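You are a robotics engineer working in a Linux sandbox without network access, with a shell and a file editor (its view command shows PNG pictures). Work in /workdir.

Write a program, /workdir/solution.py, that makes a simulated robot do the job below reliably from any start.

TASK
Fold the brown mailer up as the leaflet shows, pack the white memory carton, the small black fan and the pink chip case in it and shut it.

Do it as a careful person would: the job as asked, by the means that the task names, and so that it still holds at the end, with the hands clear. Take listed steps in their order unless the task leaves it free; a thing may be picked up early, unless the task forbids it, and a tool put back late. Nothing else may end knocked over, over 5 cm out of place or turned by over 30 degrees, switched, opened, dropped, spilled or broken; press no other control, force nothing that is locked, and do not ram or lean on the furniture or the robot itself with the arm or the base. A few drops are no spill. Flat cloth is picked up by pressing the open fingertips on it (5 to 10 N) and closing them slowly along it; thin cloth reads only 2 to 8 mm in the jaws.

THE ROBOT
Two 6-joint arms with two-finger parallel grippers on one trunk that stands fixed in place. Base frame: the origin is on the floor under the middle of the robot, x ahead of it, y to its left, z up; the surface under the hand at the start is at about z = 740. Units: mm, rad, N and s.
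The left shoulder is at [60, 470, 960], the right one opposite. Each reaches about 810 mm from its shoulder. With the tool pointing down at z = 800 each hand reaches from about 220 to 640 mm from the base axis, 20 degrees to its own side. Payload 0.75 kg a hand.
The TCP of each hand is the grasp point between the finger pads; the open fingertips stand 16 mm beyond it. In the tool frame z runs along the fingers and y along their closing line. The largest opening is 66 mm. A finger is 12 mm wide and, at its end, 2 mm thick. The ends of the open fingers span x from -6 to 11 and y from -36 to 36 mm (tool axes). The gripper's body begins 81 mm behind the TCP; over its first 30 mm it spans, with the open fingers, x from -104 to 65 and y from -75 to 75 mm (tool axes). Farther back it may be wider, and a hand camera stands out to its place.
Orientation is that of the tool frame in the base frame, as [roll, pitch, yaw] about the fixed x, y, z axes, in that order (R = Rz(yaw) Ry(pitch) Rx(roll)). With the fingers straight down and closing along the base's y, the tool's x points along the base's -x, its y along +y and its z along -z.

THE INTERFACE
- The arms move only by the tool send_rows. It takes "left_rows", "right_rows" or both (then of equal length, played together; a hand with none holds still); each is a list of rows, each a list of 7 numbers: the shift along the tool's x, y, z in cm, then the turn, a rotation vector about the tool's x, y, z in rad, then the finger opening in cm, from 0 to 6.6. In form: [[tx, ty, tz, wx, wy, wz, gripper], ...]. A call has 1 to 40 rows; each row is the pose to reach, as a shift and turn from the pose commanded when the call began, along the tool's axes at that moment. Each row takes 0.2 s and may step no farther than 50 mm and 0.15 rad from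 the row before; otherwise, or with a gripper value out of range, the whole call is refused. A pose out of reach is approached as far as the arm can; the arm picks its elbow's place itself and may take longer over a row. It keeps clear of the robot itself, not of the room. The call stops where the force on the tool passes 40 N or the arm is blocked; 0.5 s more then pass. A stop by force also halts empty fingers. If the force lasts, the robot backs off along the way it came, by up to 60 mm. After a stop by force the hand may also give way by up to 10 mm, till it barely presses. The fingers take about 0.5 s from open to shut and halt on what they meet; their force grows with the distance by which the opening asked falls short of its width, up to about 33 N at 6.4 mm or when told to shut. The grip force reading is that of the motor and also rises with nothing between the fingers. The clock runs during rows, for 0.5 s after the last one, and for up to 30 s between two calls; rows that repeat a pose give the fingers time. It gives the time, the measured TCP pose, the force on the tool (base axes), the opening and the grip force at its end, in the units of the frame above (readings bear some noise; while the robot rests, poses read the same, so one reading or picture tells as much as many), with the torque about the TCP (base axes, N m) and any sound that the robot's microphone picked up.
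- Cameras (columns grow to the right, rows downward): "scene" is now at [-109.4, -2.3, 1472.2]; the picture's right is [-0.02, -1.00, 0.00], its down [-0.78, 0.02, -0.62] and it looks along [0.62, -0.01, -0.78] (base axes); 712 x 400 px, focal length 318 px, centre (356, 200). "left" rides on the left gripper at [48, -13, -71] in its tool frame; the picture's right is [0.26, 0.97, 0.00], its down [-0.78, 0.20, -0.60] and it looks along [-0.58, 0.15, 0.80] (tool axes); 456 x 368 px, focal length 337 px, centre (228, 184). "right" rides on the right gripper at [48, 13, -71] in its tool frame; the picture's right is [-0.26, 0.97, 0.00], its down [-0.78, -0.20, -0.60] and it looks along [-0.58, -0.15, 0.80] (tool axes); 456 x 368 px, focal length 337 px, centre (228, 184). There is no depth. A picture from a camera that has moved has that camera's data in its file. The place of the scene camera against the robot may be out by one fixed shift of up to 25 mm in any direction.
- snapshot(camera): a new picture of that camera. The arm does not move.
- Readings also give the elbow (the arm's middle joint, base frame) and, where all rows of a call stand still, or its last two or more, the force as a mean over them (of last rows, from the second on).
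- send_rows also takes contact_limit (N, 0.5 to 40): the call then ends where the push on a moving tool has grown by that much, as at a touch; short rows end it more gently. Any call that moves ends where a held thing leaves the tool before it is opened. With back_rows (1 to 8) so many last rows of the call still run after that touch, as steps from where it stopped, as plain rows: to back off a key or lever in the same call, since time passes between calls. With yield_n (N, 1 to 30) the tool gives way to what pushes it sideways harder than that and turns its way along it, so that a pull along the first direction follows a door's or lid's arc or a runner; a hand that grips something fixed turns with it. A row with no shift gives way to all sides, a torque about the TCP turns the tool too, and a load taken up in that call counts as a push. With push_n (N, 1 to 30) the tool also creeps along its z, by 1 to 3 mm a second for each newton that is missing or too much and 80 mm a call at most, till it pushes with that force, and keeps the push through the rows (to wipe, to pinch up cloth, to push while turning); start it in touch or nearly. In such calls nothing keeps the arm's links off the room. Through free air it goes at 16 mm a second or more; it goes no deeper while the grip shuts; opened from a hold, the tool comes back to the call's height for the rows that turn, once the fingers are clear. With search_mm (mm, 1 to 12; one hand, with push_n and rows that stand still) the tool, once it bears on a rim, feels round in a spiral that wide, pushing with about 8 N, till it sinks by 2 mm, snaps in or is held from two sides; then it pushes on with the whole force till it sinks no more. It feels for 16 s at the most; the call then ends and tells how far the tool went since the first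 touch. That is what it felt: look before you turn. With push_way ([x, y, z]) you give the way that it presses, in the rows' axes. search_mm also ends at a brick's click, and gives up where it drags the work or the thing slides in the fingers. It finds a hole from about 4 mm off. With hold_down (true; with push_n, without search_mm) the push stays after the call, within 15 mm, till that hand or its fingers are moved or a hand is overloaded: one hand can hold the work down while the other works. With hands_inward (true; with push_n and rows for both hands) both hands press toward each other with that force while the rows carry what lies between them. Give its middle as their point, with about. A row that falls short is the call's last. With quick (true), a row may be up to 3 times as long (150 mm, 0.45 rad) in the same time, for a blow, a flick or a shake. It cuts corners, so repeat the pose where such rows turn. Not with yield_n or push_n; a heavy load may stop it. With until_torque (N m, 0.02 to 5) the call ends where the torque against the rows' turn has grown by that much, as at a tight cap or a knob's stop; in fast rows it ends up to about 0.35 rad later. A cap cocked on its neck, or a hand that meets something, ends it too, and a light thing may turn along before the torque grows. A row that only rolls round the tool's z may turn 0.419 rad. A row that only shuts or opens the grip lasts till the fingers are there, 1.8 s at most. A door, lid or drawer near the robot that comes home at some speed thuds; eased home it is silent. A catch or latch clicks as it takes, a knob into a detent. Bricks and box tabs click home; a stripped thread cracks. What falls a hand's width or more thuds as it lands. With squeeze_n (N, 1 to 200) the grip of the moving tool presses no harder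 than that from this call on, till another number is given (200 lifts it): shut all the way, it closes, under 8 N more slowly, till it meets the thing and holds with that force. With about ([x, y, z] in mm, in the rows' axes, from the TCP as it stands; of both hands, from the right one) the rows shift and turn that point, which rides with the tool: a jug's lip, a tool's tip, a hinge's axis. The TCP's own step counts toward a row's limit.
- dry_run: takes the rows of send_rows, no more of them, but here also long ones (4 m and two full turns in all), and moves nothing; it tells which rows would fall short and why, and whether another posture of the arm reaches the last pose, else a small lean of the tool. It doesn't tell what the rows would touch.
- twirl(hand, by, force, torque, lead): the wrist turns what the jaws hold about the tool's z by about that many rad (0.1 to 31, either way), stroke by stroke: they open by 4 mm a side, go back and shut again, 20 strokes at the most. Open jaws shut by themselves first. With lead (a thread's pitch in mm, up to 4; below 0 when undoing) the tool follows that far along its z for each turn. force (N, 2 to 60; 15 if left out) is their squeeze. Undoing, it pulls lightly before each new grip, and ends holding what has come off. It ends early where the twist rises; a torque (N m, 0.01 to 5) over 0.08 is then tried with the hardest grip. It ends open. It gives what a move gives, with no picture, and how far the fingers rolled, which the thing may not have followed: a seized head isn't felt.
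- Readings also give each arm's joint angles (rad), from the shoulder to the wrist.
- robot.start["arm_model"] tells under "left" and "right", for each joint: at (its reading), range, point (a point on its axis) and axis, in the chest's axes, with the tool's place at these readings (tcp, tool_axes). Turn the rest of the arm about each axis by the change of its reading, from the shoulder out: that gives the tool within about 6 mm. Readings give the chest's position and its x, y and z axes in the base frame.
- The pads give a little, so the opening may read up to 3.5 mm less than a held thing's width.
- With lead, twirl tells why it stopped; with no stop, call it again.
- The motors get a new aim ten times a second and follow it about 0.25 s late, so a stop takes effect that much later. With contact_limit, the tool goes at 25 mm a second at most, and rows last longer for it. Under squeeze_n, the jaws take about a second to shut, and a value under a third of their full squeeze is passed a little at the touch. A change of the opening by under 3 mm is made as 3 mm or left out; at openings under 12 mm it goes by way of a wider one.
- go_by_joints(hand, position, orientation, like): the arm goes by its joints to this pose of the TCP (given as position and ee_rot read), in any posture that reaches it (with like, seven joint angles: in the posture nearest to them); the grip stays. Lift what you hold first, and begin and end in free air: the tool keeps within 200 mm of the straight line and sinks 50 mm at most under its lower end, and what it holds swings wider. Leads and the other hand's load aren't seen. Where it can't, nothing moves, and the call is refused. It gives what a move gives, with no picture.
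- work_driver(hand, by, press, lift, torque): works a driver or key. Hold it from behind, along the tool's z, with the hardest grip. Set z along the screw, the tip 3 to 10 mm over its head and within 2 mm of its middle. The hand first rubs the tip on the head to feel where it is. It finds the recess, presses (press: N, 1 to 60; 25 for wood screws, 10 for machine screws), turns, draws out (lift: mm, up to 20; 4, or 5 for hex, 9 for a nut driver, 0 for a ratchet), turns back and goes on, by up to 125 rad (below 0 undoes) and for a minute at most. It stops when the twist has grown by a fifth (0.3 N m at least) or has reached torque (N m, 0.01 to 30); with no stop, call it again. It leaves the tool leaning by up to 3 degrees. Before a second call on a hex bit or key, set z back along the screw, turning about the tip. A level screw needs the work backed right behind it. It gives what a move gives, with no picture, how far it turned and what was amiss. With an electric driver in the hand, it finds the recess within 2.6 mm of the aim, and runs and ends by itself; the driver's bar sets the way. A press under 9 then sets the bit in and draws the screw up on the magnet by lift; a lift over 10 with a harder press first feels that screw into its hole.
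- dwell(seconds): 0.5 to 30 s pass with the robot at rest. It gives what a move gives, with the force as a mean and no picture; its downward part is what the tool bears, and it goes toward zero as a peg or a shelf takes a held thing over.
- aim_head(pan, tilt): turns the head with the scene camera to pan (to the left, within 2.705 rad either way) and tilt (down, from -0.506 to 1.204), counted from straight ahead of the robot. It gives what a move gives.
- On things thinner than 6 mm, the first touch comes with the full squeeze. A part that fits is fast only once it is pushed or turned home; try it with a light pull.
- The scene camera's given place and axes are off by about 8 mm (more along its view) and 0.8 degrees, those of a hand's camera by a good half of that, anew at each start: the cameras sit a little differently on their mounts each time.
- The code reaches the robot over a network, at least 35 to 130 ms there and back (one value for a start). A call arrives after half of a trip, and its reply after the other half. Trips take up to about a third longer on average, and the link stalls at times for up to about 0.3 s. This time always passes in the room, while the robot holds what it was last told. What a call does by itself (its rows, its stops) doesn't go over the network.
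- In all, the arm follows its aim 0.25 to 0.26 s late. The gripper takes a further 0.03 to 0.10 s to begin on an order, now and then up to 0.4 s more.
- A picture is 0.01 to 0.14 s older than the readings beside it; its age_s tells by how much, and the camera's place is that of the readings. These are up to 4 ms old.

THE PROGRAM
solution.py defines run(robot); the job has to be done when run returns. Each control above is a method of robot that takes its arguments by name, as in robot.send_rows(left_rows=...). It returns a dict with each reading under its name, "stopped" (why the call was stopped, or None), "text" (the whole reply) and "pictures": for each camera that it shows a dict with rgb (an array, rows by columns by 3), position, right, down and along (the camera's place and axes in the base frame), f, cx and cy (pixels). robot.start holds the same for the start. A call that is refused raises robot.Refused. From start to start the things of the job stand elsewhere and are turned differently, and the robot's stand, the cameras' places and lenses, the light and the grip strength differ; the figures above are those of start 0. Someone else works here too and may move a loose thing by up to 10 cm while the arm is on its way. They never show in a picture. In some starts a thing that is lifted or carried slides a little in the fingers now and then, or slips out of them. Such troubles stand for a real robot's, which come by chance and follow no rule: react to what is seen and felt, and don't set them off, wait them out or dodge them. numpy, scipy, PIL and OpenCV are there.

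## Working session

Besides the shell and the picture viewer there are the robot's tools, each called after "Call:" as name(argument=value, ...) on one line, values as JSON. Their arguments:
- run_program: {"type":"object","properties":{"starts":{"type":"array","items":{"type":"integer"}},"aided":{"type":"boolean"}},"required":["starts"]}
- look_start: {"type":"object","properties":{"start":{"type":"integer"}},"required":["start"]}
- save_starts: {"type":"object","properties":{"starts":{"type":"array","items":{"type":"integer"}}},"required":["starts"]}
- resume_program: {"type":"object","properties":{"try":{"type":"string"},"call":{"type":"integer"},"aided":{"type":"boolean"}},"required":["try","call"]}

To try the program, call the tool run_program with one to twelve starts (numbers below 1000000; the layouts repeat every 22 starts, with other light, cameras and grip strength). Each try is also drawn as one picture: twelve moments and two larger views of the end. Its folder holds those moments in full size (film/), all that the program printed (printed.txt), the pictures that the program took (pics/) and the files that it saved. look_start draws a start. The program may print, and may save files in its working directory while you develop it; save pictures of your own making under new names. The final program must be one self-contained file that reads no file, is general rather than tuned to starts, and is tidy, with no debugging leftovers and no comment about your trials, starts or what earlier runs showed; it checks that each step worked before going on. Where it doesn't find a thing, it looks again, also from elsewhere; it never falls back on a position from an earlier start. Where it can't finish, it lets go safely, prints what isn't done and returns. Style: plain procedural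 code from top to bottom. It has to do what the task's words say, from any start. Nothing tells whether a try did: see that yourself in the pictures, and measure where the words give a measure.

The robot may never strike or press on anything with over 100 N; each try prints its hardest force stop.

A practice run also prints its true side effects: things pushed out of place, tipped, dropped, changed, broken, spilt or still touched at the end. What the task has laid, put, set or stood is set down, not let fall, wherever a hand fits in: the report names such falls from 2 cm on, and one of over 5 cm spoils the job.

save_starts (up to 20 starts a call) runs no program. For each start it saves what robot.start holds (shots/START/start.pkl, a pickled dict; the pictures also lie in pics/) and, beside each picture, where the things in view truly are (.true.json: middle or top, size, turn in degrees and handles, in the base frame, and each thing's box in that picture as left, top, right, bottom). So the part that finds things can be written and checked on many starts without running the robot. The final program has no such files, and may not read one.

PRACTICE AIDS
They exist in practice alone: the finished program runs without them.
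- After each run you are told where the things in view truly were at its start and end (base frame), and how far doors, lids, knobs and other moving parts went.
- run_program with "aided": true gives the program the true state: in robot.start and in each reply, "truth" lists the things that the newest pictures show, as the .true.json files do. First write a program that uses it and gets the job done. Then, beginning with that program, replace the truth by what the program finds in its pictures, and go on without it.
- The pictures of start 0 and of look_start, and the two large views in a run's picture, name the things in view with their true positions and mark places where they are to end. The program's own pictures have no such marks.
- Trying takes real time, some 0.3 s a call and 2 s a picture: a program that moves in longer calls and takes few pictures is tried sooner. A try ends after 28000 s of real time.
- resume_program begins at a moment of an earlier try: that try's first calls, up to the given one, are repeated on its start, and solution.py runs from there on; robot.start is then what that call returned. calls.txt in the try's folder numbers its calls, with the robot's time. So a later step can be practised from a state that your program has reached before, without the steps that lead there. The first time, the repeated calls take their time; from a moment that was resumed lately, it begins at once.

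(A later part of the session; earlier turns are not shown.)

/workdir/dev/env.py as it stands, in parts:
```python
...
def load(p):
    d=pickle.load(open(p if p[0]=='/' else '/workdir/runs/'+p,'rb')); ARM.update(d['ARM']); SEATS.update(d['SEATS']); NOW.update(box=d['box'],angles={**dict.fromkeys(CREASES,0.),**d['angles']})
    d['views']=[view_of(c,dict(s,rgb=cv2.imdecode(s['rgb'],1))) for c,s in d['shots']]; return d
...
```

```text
truly, parts that move: brown mailer front wall turns from 90 (shut) to 0 (open) degrees: 0 at the start, 0 to 96 on the way, 89.2 at the end; brown mailer right front ear turns from 90 (shut) to 0 (open) degrees: -0 at the start, -0 to 157.4 on the way, 89.6 at the end; brown mailer right outer wall turns from 90 (shut) to 0 (open) degrees: -0 at the start, -1.8 to 90.5 on the way, 89.6 at the end; brown mailer back wall turns from 90 (shut) to 0 (open) degrees: -0 at the start, -0.1 to 162 on the way, 91.2 at the end; brown mailer left front ear turns from 90 (shut) to 0 (open) degrees: -0 at the start, -1.3 to 163.8 on the way, 89.5 at the end; brown mailer left outer wall turns from 90 (shut) to 0 (open) degrees: -0 at the start, -0 to 90.5 on the way, 89.6 at the end; brown mailer right wall top turns from 90 (shut) to 0 (open) degrees: 0 at the start, -0.2 to 97.8 on the way, 80.4 at the end; brown mailer right back ear turns from 90 (shut) to 0 (open) degrees: 0 at the start, -43.4 to 157.4 on the way, 90.5 at the end
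The mailer is folded, packed and shut.

start 63: the program ran to its end; ended at 1016 s after 447 calls; force stops 0; side effects: none; picture: runs/083_start63/film.png
truly, at the start (base frame, mm): brown mailer middle [248.0, 62.0, 741.0], turned -102.0 degrees; white memory carton middle [438.0, -331.0, 756.0], turned -119.0 degrees; brown mailer inside top [251.0, 61.0, 743.0], turned -102.0 degrees; small black fan middle [364.0, -290.0, 756.0], turned -115.0 degrees; pink chip case middle [510.0, -371.0, 756.0], turned -124.0 degrees; brown mailer back wall middle [336.0, 43.0, 741.0], turned to -0.0 degrees (shut 90.0, open 0.0); brown mailer lid middle [423.0, 25.0, 741.0], turned to -0.0 degrees (shut 90.0, open 0.0); brown mailer right back ear middle [310.0, -75.0, 741.0], turned to 0.0 degrees (shut 90.0, open 0.0); brown mailer right lid wing middle [401.0, -83.0, 741.0], turned to 0.0 degrees (shut 90.0, open 0.0); brown mailer left back ear middle [360.0, 162.0, 741.0], turned to 0.0 degrees (shut 90.0, open 0.0); brown mailer left lid wing middle [446.0, 133.0, 741.0], turned to 0.0 degrees (shut 90.0, open 0.0); brown mailer tuck flap middle [507.0, 8.0, 741.0], turned to -0.0 degrees (shut 90.0, open 0.0); brown mailer right outer wall middle [221.0, -66.0, 741.0], turned to -0.0 degrees (shut 90.0, open 0.0); brown mailer left outer wall middle [274.0, 189.0, 741.0], turned to -0.0 degrees (shut 90.0, open 0.0); brown mailer right wall top middle [214.0, -100.0, 741.0], turned to 0.0 degrees (shut 90.0, open 0.0); order board middle [438.0, -331.0, 744.0], turned -119.0 degrees
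truly, at the end (base frame, mm): brown mailer left wall top middle [401.0, 202.0, 805.0], turned to 80.6 degrees (shut 90.0, open 0.0); brown mailer right wall top middle [402.0, 11.0, 805.0], turned to 81.8 degrees (shut 90.0, open 0.0); brown mailer left outer wall middle [401.0, 205.0, 773.0], turned to 89.6 degrees (shut 90.0, open 0.0); brown mailer left lid wing middle [402.0, 193.0, 779.0], turned to 91.4 degrees (shut 90.0, open 0.0); brown mailer left inner wall middle [401.0, 198.0, 775.0], turned to 98.7 degrees (shut 90.0, open 0.0); brown mailer right outer wall middle [402.0, 8.0, 773.0], turned to 89.6 degrees (shut 90.0, open 0.0); brown mailer right inner wall middle [402.0, 15.0, 774.0], turned to 97.5 degrees (shut 90.0, open 0.0); brown mailer right lid wing middle [403.0, 21.0, 779.0], turned to 93.6 degrees (shut 90.0, open 0.0); brown mailer lid middle [403.0, 106.0, 802.0], turned to 91.5 degrees (shut 90.0, open 0.0); brown mailer front wall middle [343.0, 106.0, 773.0], turned to 89.5 degrees (shut 90.0, open 0.0); brown mailer tuck flap middle [346.0, 106.0, 772.0], turned to 88.1 degrees (shut 90.0, open 0.0); order board middle [438.0, -331.0, 744.0], turned -119.0 degrees; brown mailer back wall middle [460.0, 107.0, 773.0], turned to 90.8 degrees (shut 90.0, open 0.0); blue t-shirt middle [652.0, 358.0, 784.0], its own corners (two of the hem, then the upper outer ends) [[558.0, 350.0, 743.0], [662.0, 376.0, 742.0], [571.0, 233.0, 752.0], [584.0, 417.0, 741.0]], the middle of its top edge [761.0, 326.0, 744.0], 12% lying open
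truly, parts that move: brown mailer back wall turns from 90 (shut) to 0 (open) degrees: -0 at the start, -0 to 162.3 on the way, 90.8 at the end; brown mailer lid turns from 90 (shut) to 0 (open) degrees: -0 at the start, -58.8 to 91.5 on the way, 91.5 at the end; brown mailer right back ear turns from 90 (shut) to 0 (open) degrees: 0 at the start, -78.3 to 150.9 on the way, 89.5 at the end; brown mailer right lid wing turns from 90 (shut) to 0 (open) degrees: 0 at the start, -18.3 to 157.3 on the way, 93.6 at the end; brown mailer left back ear turns from 90 (shut) to 0 (open) degrees: 0 at the start, -78.3 to 162.7 on the way, 89.5 at the end; brown mailer left lid wing turns from 90 (shut) to 0 (open) degrees: 0 at the start, -1 to 153.6 on the way, 91.4 at the end; brown mailer tuck flap turns from 90 (shut) to 0 (open) degrees: -0 at the start, -1.6 to 108.8 on the way, 88.1 at the end; brown mailer right outer wall turns from 90 (shut) to 0 (open) degrees: -0 at the start, -1.8 to 90.4 on the way, 89.6 at the end
The mailer is folded, packed and shut.
```

```bash
cd /workdir; diff -r src tmp/src_0255 && echo same; ./cnt 083; P="STOP|GIVEUP|pinch_lid_lower" H=12 W=150 ./s 083 0 | grep -v "roll_side:10"; for d in runs/083_*; do echo -n "${d##*_}:$(grep -c ' pick:[0-9]*e' $d/out.txt) "; done; python3 - <<'EOF'
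import pickle,glob,cv2,numpy as np
tiles=[]
for r in sorted(glob.glob('/workdir/runs/083_*')):
    ds=[pickle.load(open(p,'rb')) for p in sorted(glob.glob(r+'/look*.pkl'))[15:]]
    d=[d for d in ds if d['kind']=='packed'][-1]
    im=cv2.imdecode(d['shots'][0][1]['rgb'],1)[...,::-1].copy(); im=cv2.resize(im,(320,258))
    cv2.putText(im,r[-2:],(5,22),0,.8,(0,255,0),2); tiles.append(im)
cv2.imwrite('/workdir/tmp/a.png',np.vstack([np.hstack(tiles[i:i+4]) for i in (0,4,8)]))
EOF
```

```text
same
start20 drag4 crack1 stand1 pinch0 crease1 raise1 over1 front1 fe2 be2 flap2 roll2 wall1 tuck2 wing2 hold1 ftuck1 steer1 press0 false0
start21 drag3 crack1 stand1 pinch0 crease1 raise1 over1 front1 fe2 be2 flap2 roll2 wall1 tuck2 wing2 hold1 ftuck1 steer1 press0 false0
start44 drag3 crack2 stand1 pinch0 crease1 raise1 over1 front1 fe2 be2 flap2 roll2 wall1 tuck2 wing2 hold1 ftuck1 steer1 press0 false0
start45 drag4 crack1 stand1 pinch0 crease1 raise1 over1 front1 fe2 be2 flap3 roll2 wall1 tuck2 wing2 hold1 ftuck1 steer1 press0 false0
start50 drag2 crack1 stand1 pinch0 crease1 raise1 over1 front1 fe2 be2 flap2 roll2 wall1 tuck2 wing2 hold1 ftuck1 steer1 press0 false0
start51 drag2 crack1 stand1 pinch0 crease1 raise1 over1 front1 fe2 be2 flap2 roll3 wall1 tuck2 wing2 hold1 ftuck1 steer1 press0 false0
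start56 drag2 crack1 stand1 pinch0 crease1 raise1 over1 front1 fe2 be2 flap2 roll2 wall1 tuck2 wing2 hold1 ftuck1 steer1 press0 false0
start57 drag3 crack1 stand1 pinch0 crease1 raise1 over1 front1 fe2 be2 flap4 roll2 wall1 tuck2 wing2 hold1 ftuck1 steer1 press0 false2
start59 drag3 crack1 stand1 pinch0 crease1 raise1 over1 front1 fe2 be2 flap2 roll2 wall1 tuck2 wing2 hold1 ftuck1 steer1 press0 false0
start61 drag4 crack1 stand1 pinch0 crease1 raise1 over1 front1 fe2 be2 flap2 roll2 wall1 tuck2 wing2 hold1 ftuck1 steer1 press0 false0
start62 drag4 crack1 stand1 pinch0 crease1 raise1 over1 front1 fe2 be2 flap2 roll2 wall1 tuck2 wing2 hold1 ftuck1 steer1 press0 false0
start63 drag2 crack1 stand1 pinch0 crease1 raise1 over1 front1 fe2 be3 flap2 roll2 wall1 tuck2 wing2 hold1 ftuck1 steer1 press0 false0
== 083_start20
370 STOP pack:7  7 (right hand): the held thing left the tool; the commanded pose is now the []
== 083_start21
== 083_start44
71 STOP crack_lid:7  11 (right hand): 40N
== 083_start45
== 083_start50
== 083_start51
== 083_start56
== 083_start57
== 083_start59
== 083_start61
== 083_start62
== 083_start63
start20:8 start21:6 start44:6 start45:6 start50:6 start51:6 start56:6 start57:6 start59:6 start61:6 start62:6 start63:6 
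```

View /workdir/tmp/a.png

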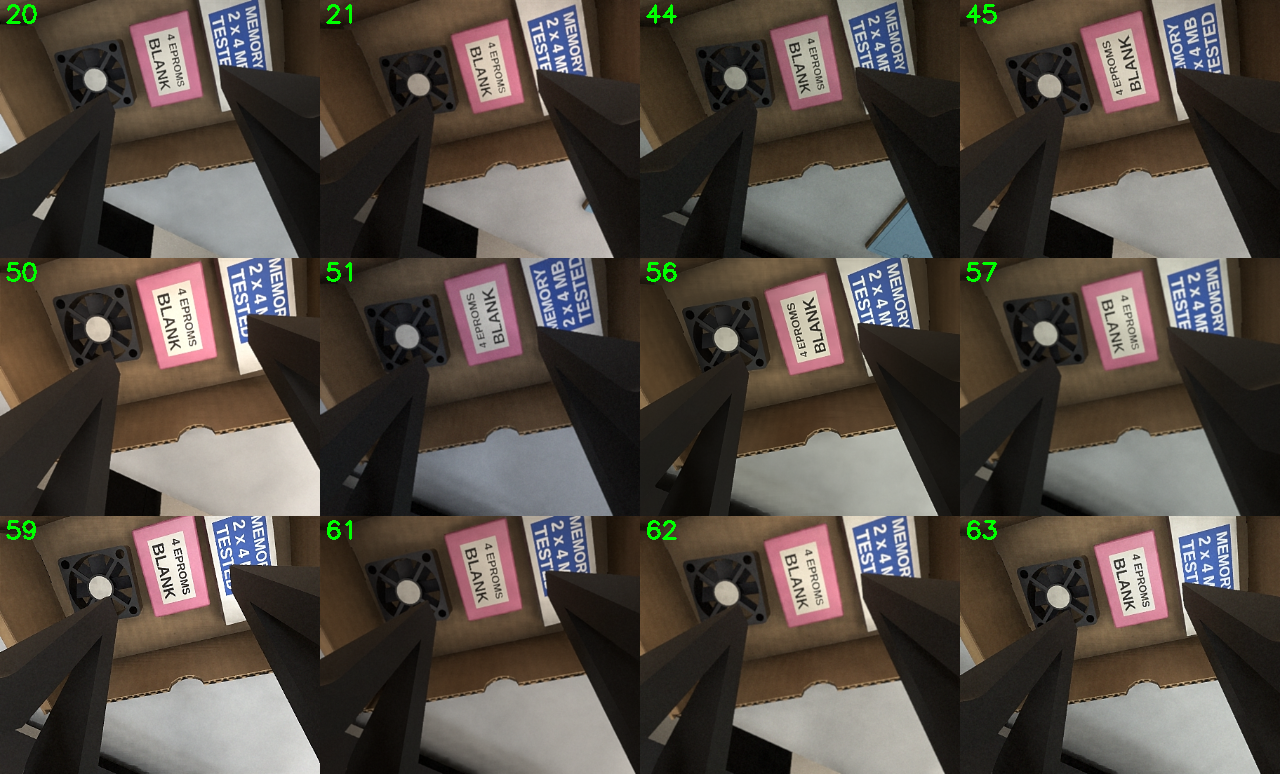

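```bash
cd /workdir; ls; wc -l src/*.py; diff -rq src tmp/src_0255
```

```text
cnt
dev
o
pics
runs
s
shots
solution.py
src
start0
tmp
  361 src/a_core.py
   49 src/b_mailer.py
  268 src/c_see.py
  172 src/d_look.py
  389 src/e_fold.py
  223 src/f_pack.py
  191 src/g_shut.py
 1653 total
```

```bash
cd /workdir; cat src/c_see.py
```

```text
# ---------------------------------------------------------------- pictures

PLATE = (195., 833.)
SEATS = {camera: np.eye(4) for camera in (*HANDS, 'scene')}
BLANK = np.array(mirrored([
    (-111, .1), (-113, 6), (-118, 9.5), (-122, 10.5), (-122, 95.5), (-119, 96), (-119, 123), (-104, 149.8),
    (-60.5, 150), (-60.5, 162.3), (-56.5, 162.3), (-56.5, 168), (-53.2, 229.2), (-42, 229.2), (-40, 231.5),
    (-22, 231.5), (-20, 229.2), (20, 229.2), (22, 231.5), (40, 231.5), (42, 229.2), (53.2, 229.2), (56.5, 168),
    (56.5, 162.3), (60.5, 162.3), (60.5, 150), (104, 149.8), (119, 123), (119, 96), (122, 95.5), (123, 88),
    (125.3, 94), (129.2, 104.6), (136, 114), (144.8, 123), (158, 132.8), (172.4, 141), (211.3, 141), (229.5, 88),
    (237, 88), (237, 82.5), (273, 82.5), (283, 79.7), (290.7, 72.3), (293.7, 61.5)]))


def nudge(x):
    return pose(spin(np.radians(x[:3])), x[3:6])


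def on_table(x, y, yaw):
    return pose(turn(Z, yaw), [x, y, TABLE])


def picture(camera):
    return view_of(camera, NOW['robot'].snapshot(camera=camera)['pictures'][camera])


def view_of(camera, shot):
    """A picture with its camera's pose, its brightness and its tint (card is redder than the table)."""
    rgb = cv2.GaussianBlur(shot['rgb'].astype(np.float32), (0, 0), .7)
    given = camera_pose(shot)
    light, tint = rgb.mean(2), np.log((rgb[..., 0] + 12) / (rgb[..., 2] + 12))
    dim = .45 * np.percentile(light, 80)
    bright = light > dim
    grey = tint[bright & (abs(tint) < .14)]
    view = dict(camera=camera, f=shot['f'], centre=np.array([shot['cx'], shot['cy']]) - .5, given=given, rgb=rgb,
                light=light, bright=bright, tint=tint - (np.median(grey) if grey.size > 500 else .03))
    if camera in HANDS:
        view['q'] = solve(camera, given @ inverse(ARM[camera]['mount']), ARM[camera]['q'], -.1)[0]
    view['eye'] = eye(view, SEATS[camera], ARM.get(camera, {}).get('offset'))
    seen = ~behind_plate(view) & (light > .3 * dim)
    card = np.clip((view['tint'] - np.interp(light, [0, 230], [.27, .11])) / .04, -1, 1)
    table = (bright | (view['tint'] < -.18)) & (~near_arms(view) | (light > 1.65 * dim))
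    view.update(bright=bright & seen, card=card * seen * (table | (card > 0)))
    return view


def near_arms(view):
    """The pixels that may show an arm, other than the one that carries the camera."""
    mask = np.zeros(view['light'].shape, np.uint8)
    for hand in set(HANDS) - {view['camera']}:
        M, points, _ = chain(hand, joints(hand))
        balls = [(point, 55) for point in np.linspace(points[2], apply(M, [0, 0, -200]), 10)]
        balls += [(apply(M, [x, 0, z]), radius) for x, z, radius in ((0, -170, 60), (0, -100, 90), (-78, -120, 50), (0, -35, 45))]
        for point, radius in balls:
            depth = apply(inverse(view['eye']), point)[2]
            if depth > 100:
                cv2.circle(mask, project(view, view['eye'], point).astype(int).tolist(), int(radius * view['f'] / depth), 1, -1)
    return mask > 0


def behind_plate(view):
    """The pixels that show the robot's own base plate."""
    v, u = np.indices(view['light'].shape)
    rays = np.dstack([(u - view['centre'][0]), (v - view['centre'][1]), np.full(u.shape, view['f'])]) @ view['eye'][:3, :3].T
    x, _, z = view['eye'][:3, 3]
    return (rays[..., 2] < 0) & (z > PLATE[1]) & ((x - PLATE[0]) * -rays[..., 2] + (z - PLATE[1]) * rays[..., 0] < 0)


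def eye(view, seat, offset):
    hand = view['camera']
    return (forward(hand, view['q'] + offset) @ ARM[hand]['mount'] if hand in HANDS else view['given']) @ seat


def project(view, C, points):
    p = (points - C[:3, 3]) @ C[:3, :3]
    return p[..., :2] / np.maximum(p[..., 2:], 1) * view['f'] + view['centre']


def from_above(view, image, corner, size, pitch, z, border=cv2.BORDER_CONSTANT):
    """An image of the view, resampled as a map of a level plane (rows along y, columns along x)."""
    y, x = np.mgrid[:size[1], :size[0]] * pitch
    uv = project(view, view['eye'], np.dstack([x + corner[0], y + corner[1], np.full(x.shape, z)]))
    return cv2.remap(image.astype(np.float32), uv.astype(np.float32), None, cv2.INTER_LINEAR, borderMode=border)


def dashes(line, spacing, shortest=0.):
    """Short pieces along a line of points, each as a pair of points."""
    pieces = []
    for a, b in zip(line, line[1:]):
        length = np.linalg.norm(b - a)
        count = max(1, int(length / spacing)) if length > shortest else 0
        pieces += [[a + (b - a) * (i + 1) / (count + 1) + k * unit(b - a) for k in (0, .1)] for i in range(count)]
    return np.array(pieces)


def find_edges(image, valid, pieces, radius, least):
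    """Across each projected piece, the steepest fall of the image toward its right: index, place and normal."""
    along = pieces[:, 1] - pieces[:, 0]
    normal = along[:, ::-1] * [-1, 1] / (np.linalg.norm(along, axis=1)[:, None] + 1e-9)
    offsets = np.arange(-radius, radius + .01, .5 if radius > 6 else .25)

    def sample(layer, shift):
        uv = pieces[:, :1] + (offsets + shift)[:, None] * normal[:, None]
        return map_coordinates(layer.astype(np.float32), [uv[..., 1], uv[..., 0]], order=1)
    fall = (sample(image, -1) - sample(image, 1)) * (sample(valid, -2.5) * sample(valid, 2.5) > .9)
    best = fall.argmax(1)
    index = np.flatnonzero((fall.max(1) > least) & (best > 0) & (best < len(offsets) - 1))
    peak = np.maximum(fall - .6 * fall.max(1)[:, None], 0) * (abs(offsets - offsets[best, None]) < 2) + 1e-9
    return index, (pieces[:, 0] + (peak @ offsets / peak.sum(1))[:, None] * normal)[index], normal[index]


def fit(model, searches, spread, radii, x=None):
    """Parameters that lay the model's projected pieces on the edges found; also the misses (px) in each picture."""
    x = np.zeros(len(spread)) if x is None else x
    for radius in radii:
        found = [search(pieces, radius) for search, pieces in zip(searches, model(x))]

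        def misses(x):
            return [((pieces[index, 0] - uv) * normal).sum(1) for pieces, (index, uv, normal) in zip(model(x), found)]
        scale = max(.5, radius / 5)
        x = least_squares(lambda x: np.concatenate([miss / np.sqrt(1 + (miss / scale) ** 2 / 2) for miss in misses(x)]
                                                   + [x / spread * 2 * scale]), x, x_scale=spread, max_nfev=8).x
    return x, misses(x)


# ---------------------------------------------------------------- finding the blank, and calibrating on it

RIM = dashes(np.c_[BLANK, np.full(len(BLANK), CARD)][[0, *range(len(BLANK))[::-1]]], 5, 7)
LOOKOUTS = {'left': [((460, 340, 970), 135), ((460, 200, 1070), 0), ((260, 60, 1070), 315), ((260, 200, 1070), 90),
                     ((460, 200, 1070), 225), ((260, 340, 1070), 270)],
            'right': [((260, -140, 970), 270), ((460, -20, 1070), 0), ((260, 80, 1070), 0), ((260, 80, 1070), 135),
                      ((360, -140, 970), 180), ((460, -200, 1020), 180)]}


def rim_search(view):
    return lambda pieces, radius: find_edges(view['tint'], view['bright'], pieces, radius, .06)


def finger_rims(hand):
    """The outlines of the open fingertips as the hand's own camera sees them, in the tool frame."""
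    rims = []
    for k in (-1, 1):
        low, high = (1.4, 4.1) if k != SIDES[hand] else (3.4, 3.2)
        line = np.array([(-1.65 - low, 33 * k, 0), (-1.65, 33 * k, 16), (8.6, 33 * k, 16), (8.6 + high, 33 * k, 6)])
        rims.append(dashes(line[::k], 2.))
    return np.concatenate(rims)


def match_mailer(view, near, reach, yaws, angles):
    """The pose near a point that lays the mailer's shape best on the card in a picture, and its score (1 at best)."""
    pitch, half = 4., 85
    corner = np.asarray(near[:2]) - reach - half * pitch
    chart = from_above(view, view['card'], corner, [int(2 * reach / pitch) + 2 * half + 1] * 2, pitch, TABLE + CARD / 2)
    camera, found = view['eye'][:3, 3], []
    for yaw in yaws:
        shape = np.zeros((2 * half + 1,) * 2, np.float32)
        for name, frame in folded(angles).items():
            rays = apply(on_table(near[0], near[1], yaw) @ frame, OUTLINES[name]) - camera
            shadow = camera + rays * (TABLE + CARD / 2 - camera[2]) / np.minimum(rays[:, 2:], -50)
            cv2.fillPoly(shape, [((shadow[:, :2] - near[:2]) / pitch + half).round().astype(np.int32)], 1)
        _, score, _, cell = cv2.minMaxLoc(cv2.matchTemplate(chart, shape, cv2.TM_CCORR))
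        found.append((score / shape.sum(), *(corner + (np.array(cell) + half) * pitch), yaw))
    score, x, y, yaw = max(found)
    return on_table(x, y, yaw), score


def facing(hand, position, target, roll=None):
    """The tool pose that puts the hand's camera at a position and points it at a target."""
    along = unit(np.asarray(target, float) - position)
    right = unit(np.cross(along, along * [-1, -1, 0] if roll is None else turn(Z, roll)[:, 0]))
    return pose(np.c_[right, np.cross(along, right), along], position) @ inverse(ARM[hand]['mount'])


def seen_alone(view, guess):
    """The camera's pose in the blank's frame from this picture alone, or None."""
    C = inverse(match_mailer(view, guess[:3, 3], 100, heading(guess) + np.arange(-18, 19, 3), {})[0]) @ view['eye']
    for _ in range(2):
        x, (misses,) = fit(lambda x: [project(view, nudge(x) @ C, RIM)], [rim_search(view)],
                           np.array([6., 6, 6, 30, 30, 30]), (36, 24, 16, 10, 6, 3))
        C = nudge(x) @ C
    return C if (abs(misses) < 1).sum() > 60 else None


def seat_by_fingers(hand, view, light):
    """The shift of a hand camera on its mount that puts the fingertips where they show."""
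    shifts = np.mgrid[-16:17, -16:17, -18:19:2].reshape(3, -1).T.astype(float)
    pieces = project(view, np.eye(4), apply(inverse(ARM[hand]['mount']), finger_rims(hand)) - shifts[:, None, None])
    along = pieces[..., 1, :] - pieces[..., 0, :]
    normal = along[..., ::-1] * [-1, 1] / np.linalg.norm(along, axis=-1)[..., None]
    outside, inside = (map_coordinates(light, (pieces[..., 0, :] + k * normal).T[::-1], order=1) for k in (-3, 3))
    return shifts[(outside - inside).sum(0).argmax()]


def fit_arms(views, box):
    """Fit the joint offsets, the cameras' seats and the blank's pose to pictures of the blank and the fingertips."""
    def unpack(x):
        return (dict(left=np.radians(x[:6]), right=np.radians(x[6:12]), scene=None),
                dict(left=nudge(x[12:18]), right=nudge(x[18:24]), scene=nudge(x[24:30])),
                box @ pose(turn(Z, x[32]), [x[30], x[31], 0]))

    def model(x):
        offsets, seats, blank = unpack(x)
        eyes = [inverse(blank) @ eye(view, seats[view['camera']], offsets[view['camera']]) for view in views]
        return ([project(view, C, RIM) for view, C in zip(views, eyes)]
                + [project(own[hand][0], ARM[hand]['mount'] @ seats[hand], fingers[hand]) for hand in HANDS])

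    def rim(view):
        alone = project(view, view['alone'], RIM)
        return lambda pieces, radius: rim_search(view)(alone if radius > 3 else pieces, 3)

    def tips(hand):
        return lambda pieces, radius: find_edges(light[hand], light[hand] >= 0, pieces, min(radius, 6), 15)
    own = {hand: [view for view in views if view['camera'] == hand] for hand in HANDS}
    light = {hand: np.max([view['light'] for view in own[hand]], 0) for hand in HANDS}
    fingers = {hand: finger_rims(hand) for hand in HANDS}
    x = np.zeros(33)
    x[15:18], x[21:24] = (seat_by_fingers(hand, own[hand][0], light[hand]) for hand in HANDS)
    spread = np.array([1.5, 1, 1, 3, 2, 3] * 2 + [.5, .5, .5, 4, 4, 4] * 2 + [.8, .8, .8, 15, 15, 15, 30, 30, 4])
    x, misses = fit(model, [*map(rim, views), *map(tips, HANDS)], spread, (100, 20, 6, 3, 3), x)
    agreeing = [(abs(miss) < 2).sum() > max(10, .6 * len(miss)) for miss in misses]
    return unpack(x), agreeing[0] and sum(agreeing) >= len(agreeing) - 1


def park(hand, nearer=80):
    """Hold a hand clear of the mailer, with its camera on it."""
    x, y, _ = NOW['box'][:3, 3]
    swing(hand, facing(hand, [x - nearer, y + 300 * SIDES[hand], 1040], [x + 25, y, TABLE + 55]), grip=66, rest=2)


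def stand_back():
    for hand in HANDS:
        swing(hand, facing(hand, [240, 420 * SIDES[hand], 1060], [380, 80, TABLE]), grip=66, rest=2)


def find_blank():
    for pan in (.05, .35, -.25):
        take_readings(NOW['robot'].aim_head(pan=pan, tilt=.97))
        stand_back()
        view = picture('scene')
        box, score = match_mailer(view, [380, 100], 280, range(-180, 180, 5), {})
        if score > .4:
            return view, box
    raise GiveUp('the mailer is not to be seen')


def calibrate():
    """Find the blank and use it to learn how the arms and the cameras truly stand."""
    for _ in attempts('the pictures of the mailer do not agree'):
        scene, box = find_blank()
        views = [scene]
        for hand in HANDS:
            for position, roll in LOOKOUTS[hand]:
                goal = facing(hand, position, apply(box, [40, 0, 0]), roll)
                if posture_for(hand, [goal])[1] < 5:
                    swing(hand, goal, rest=2)
                    views.append(picture(hand))
            stand_back()
        views.append(picture('scene'))
        for view in views:
            view['alone'] = seen_alone(view, box)
        views = [view for view in views if view['alone'] is not None]
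        if all(sum(view['camera'] == camera for view in views) >= (4 if camera in HANDS else 2) for camera in SEATS):
            (offsets, seats, NOW['box']), agreed = fit_arms(views, box)
            if agreed:
                SEATS.update(seats)
                for hand, arm in ARM.items():
                    arm.update(aim=arm['aim'] - arm['offset'] + offsets[hand], offset=offsets[hand])
                return
```

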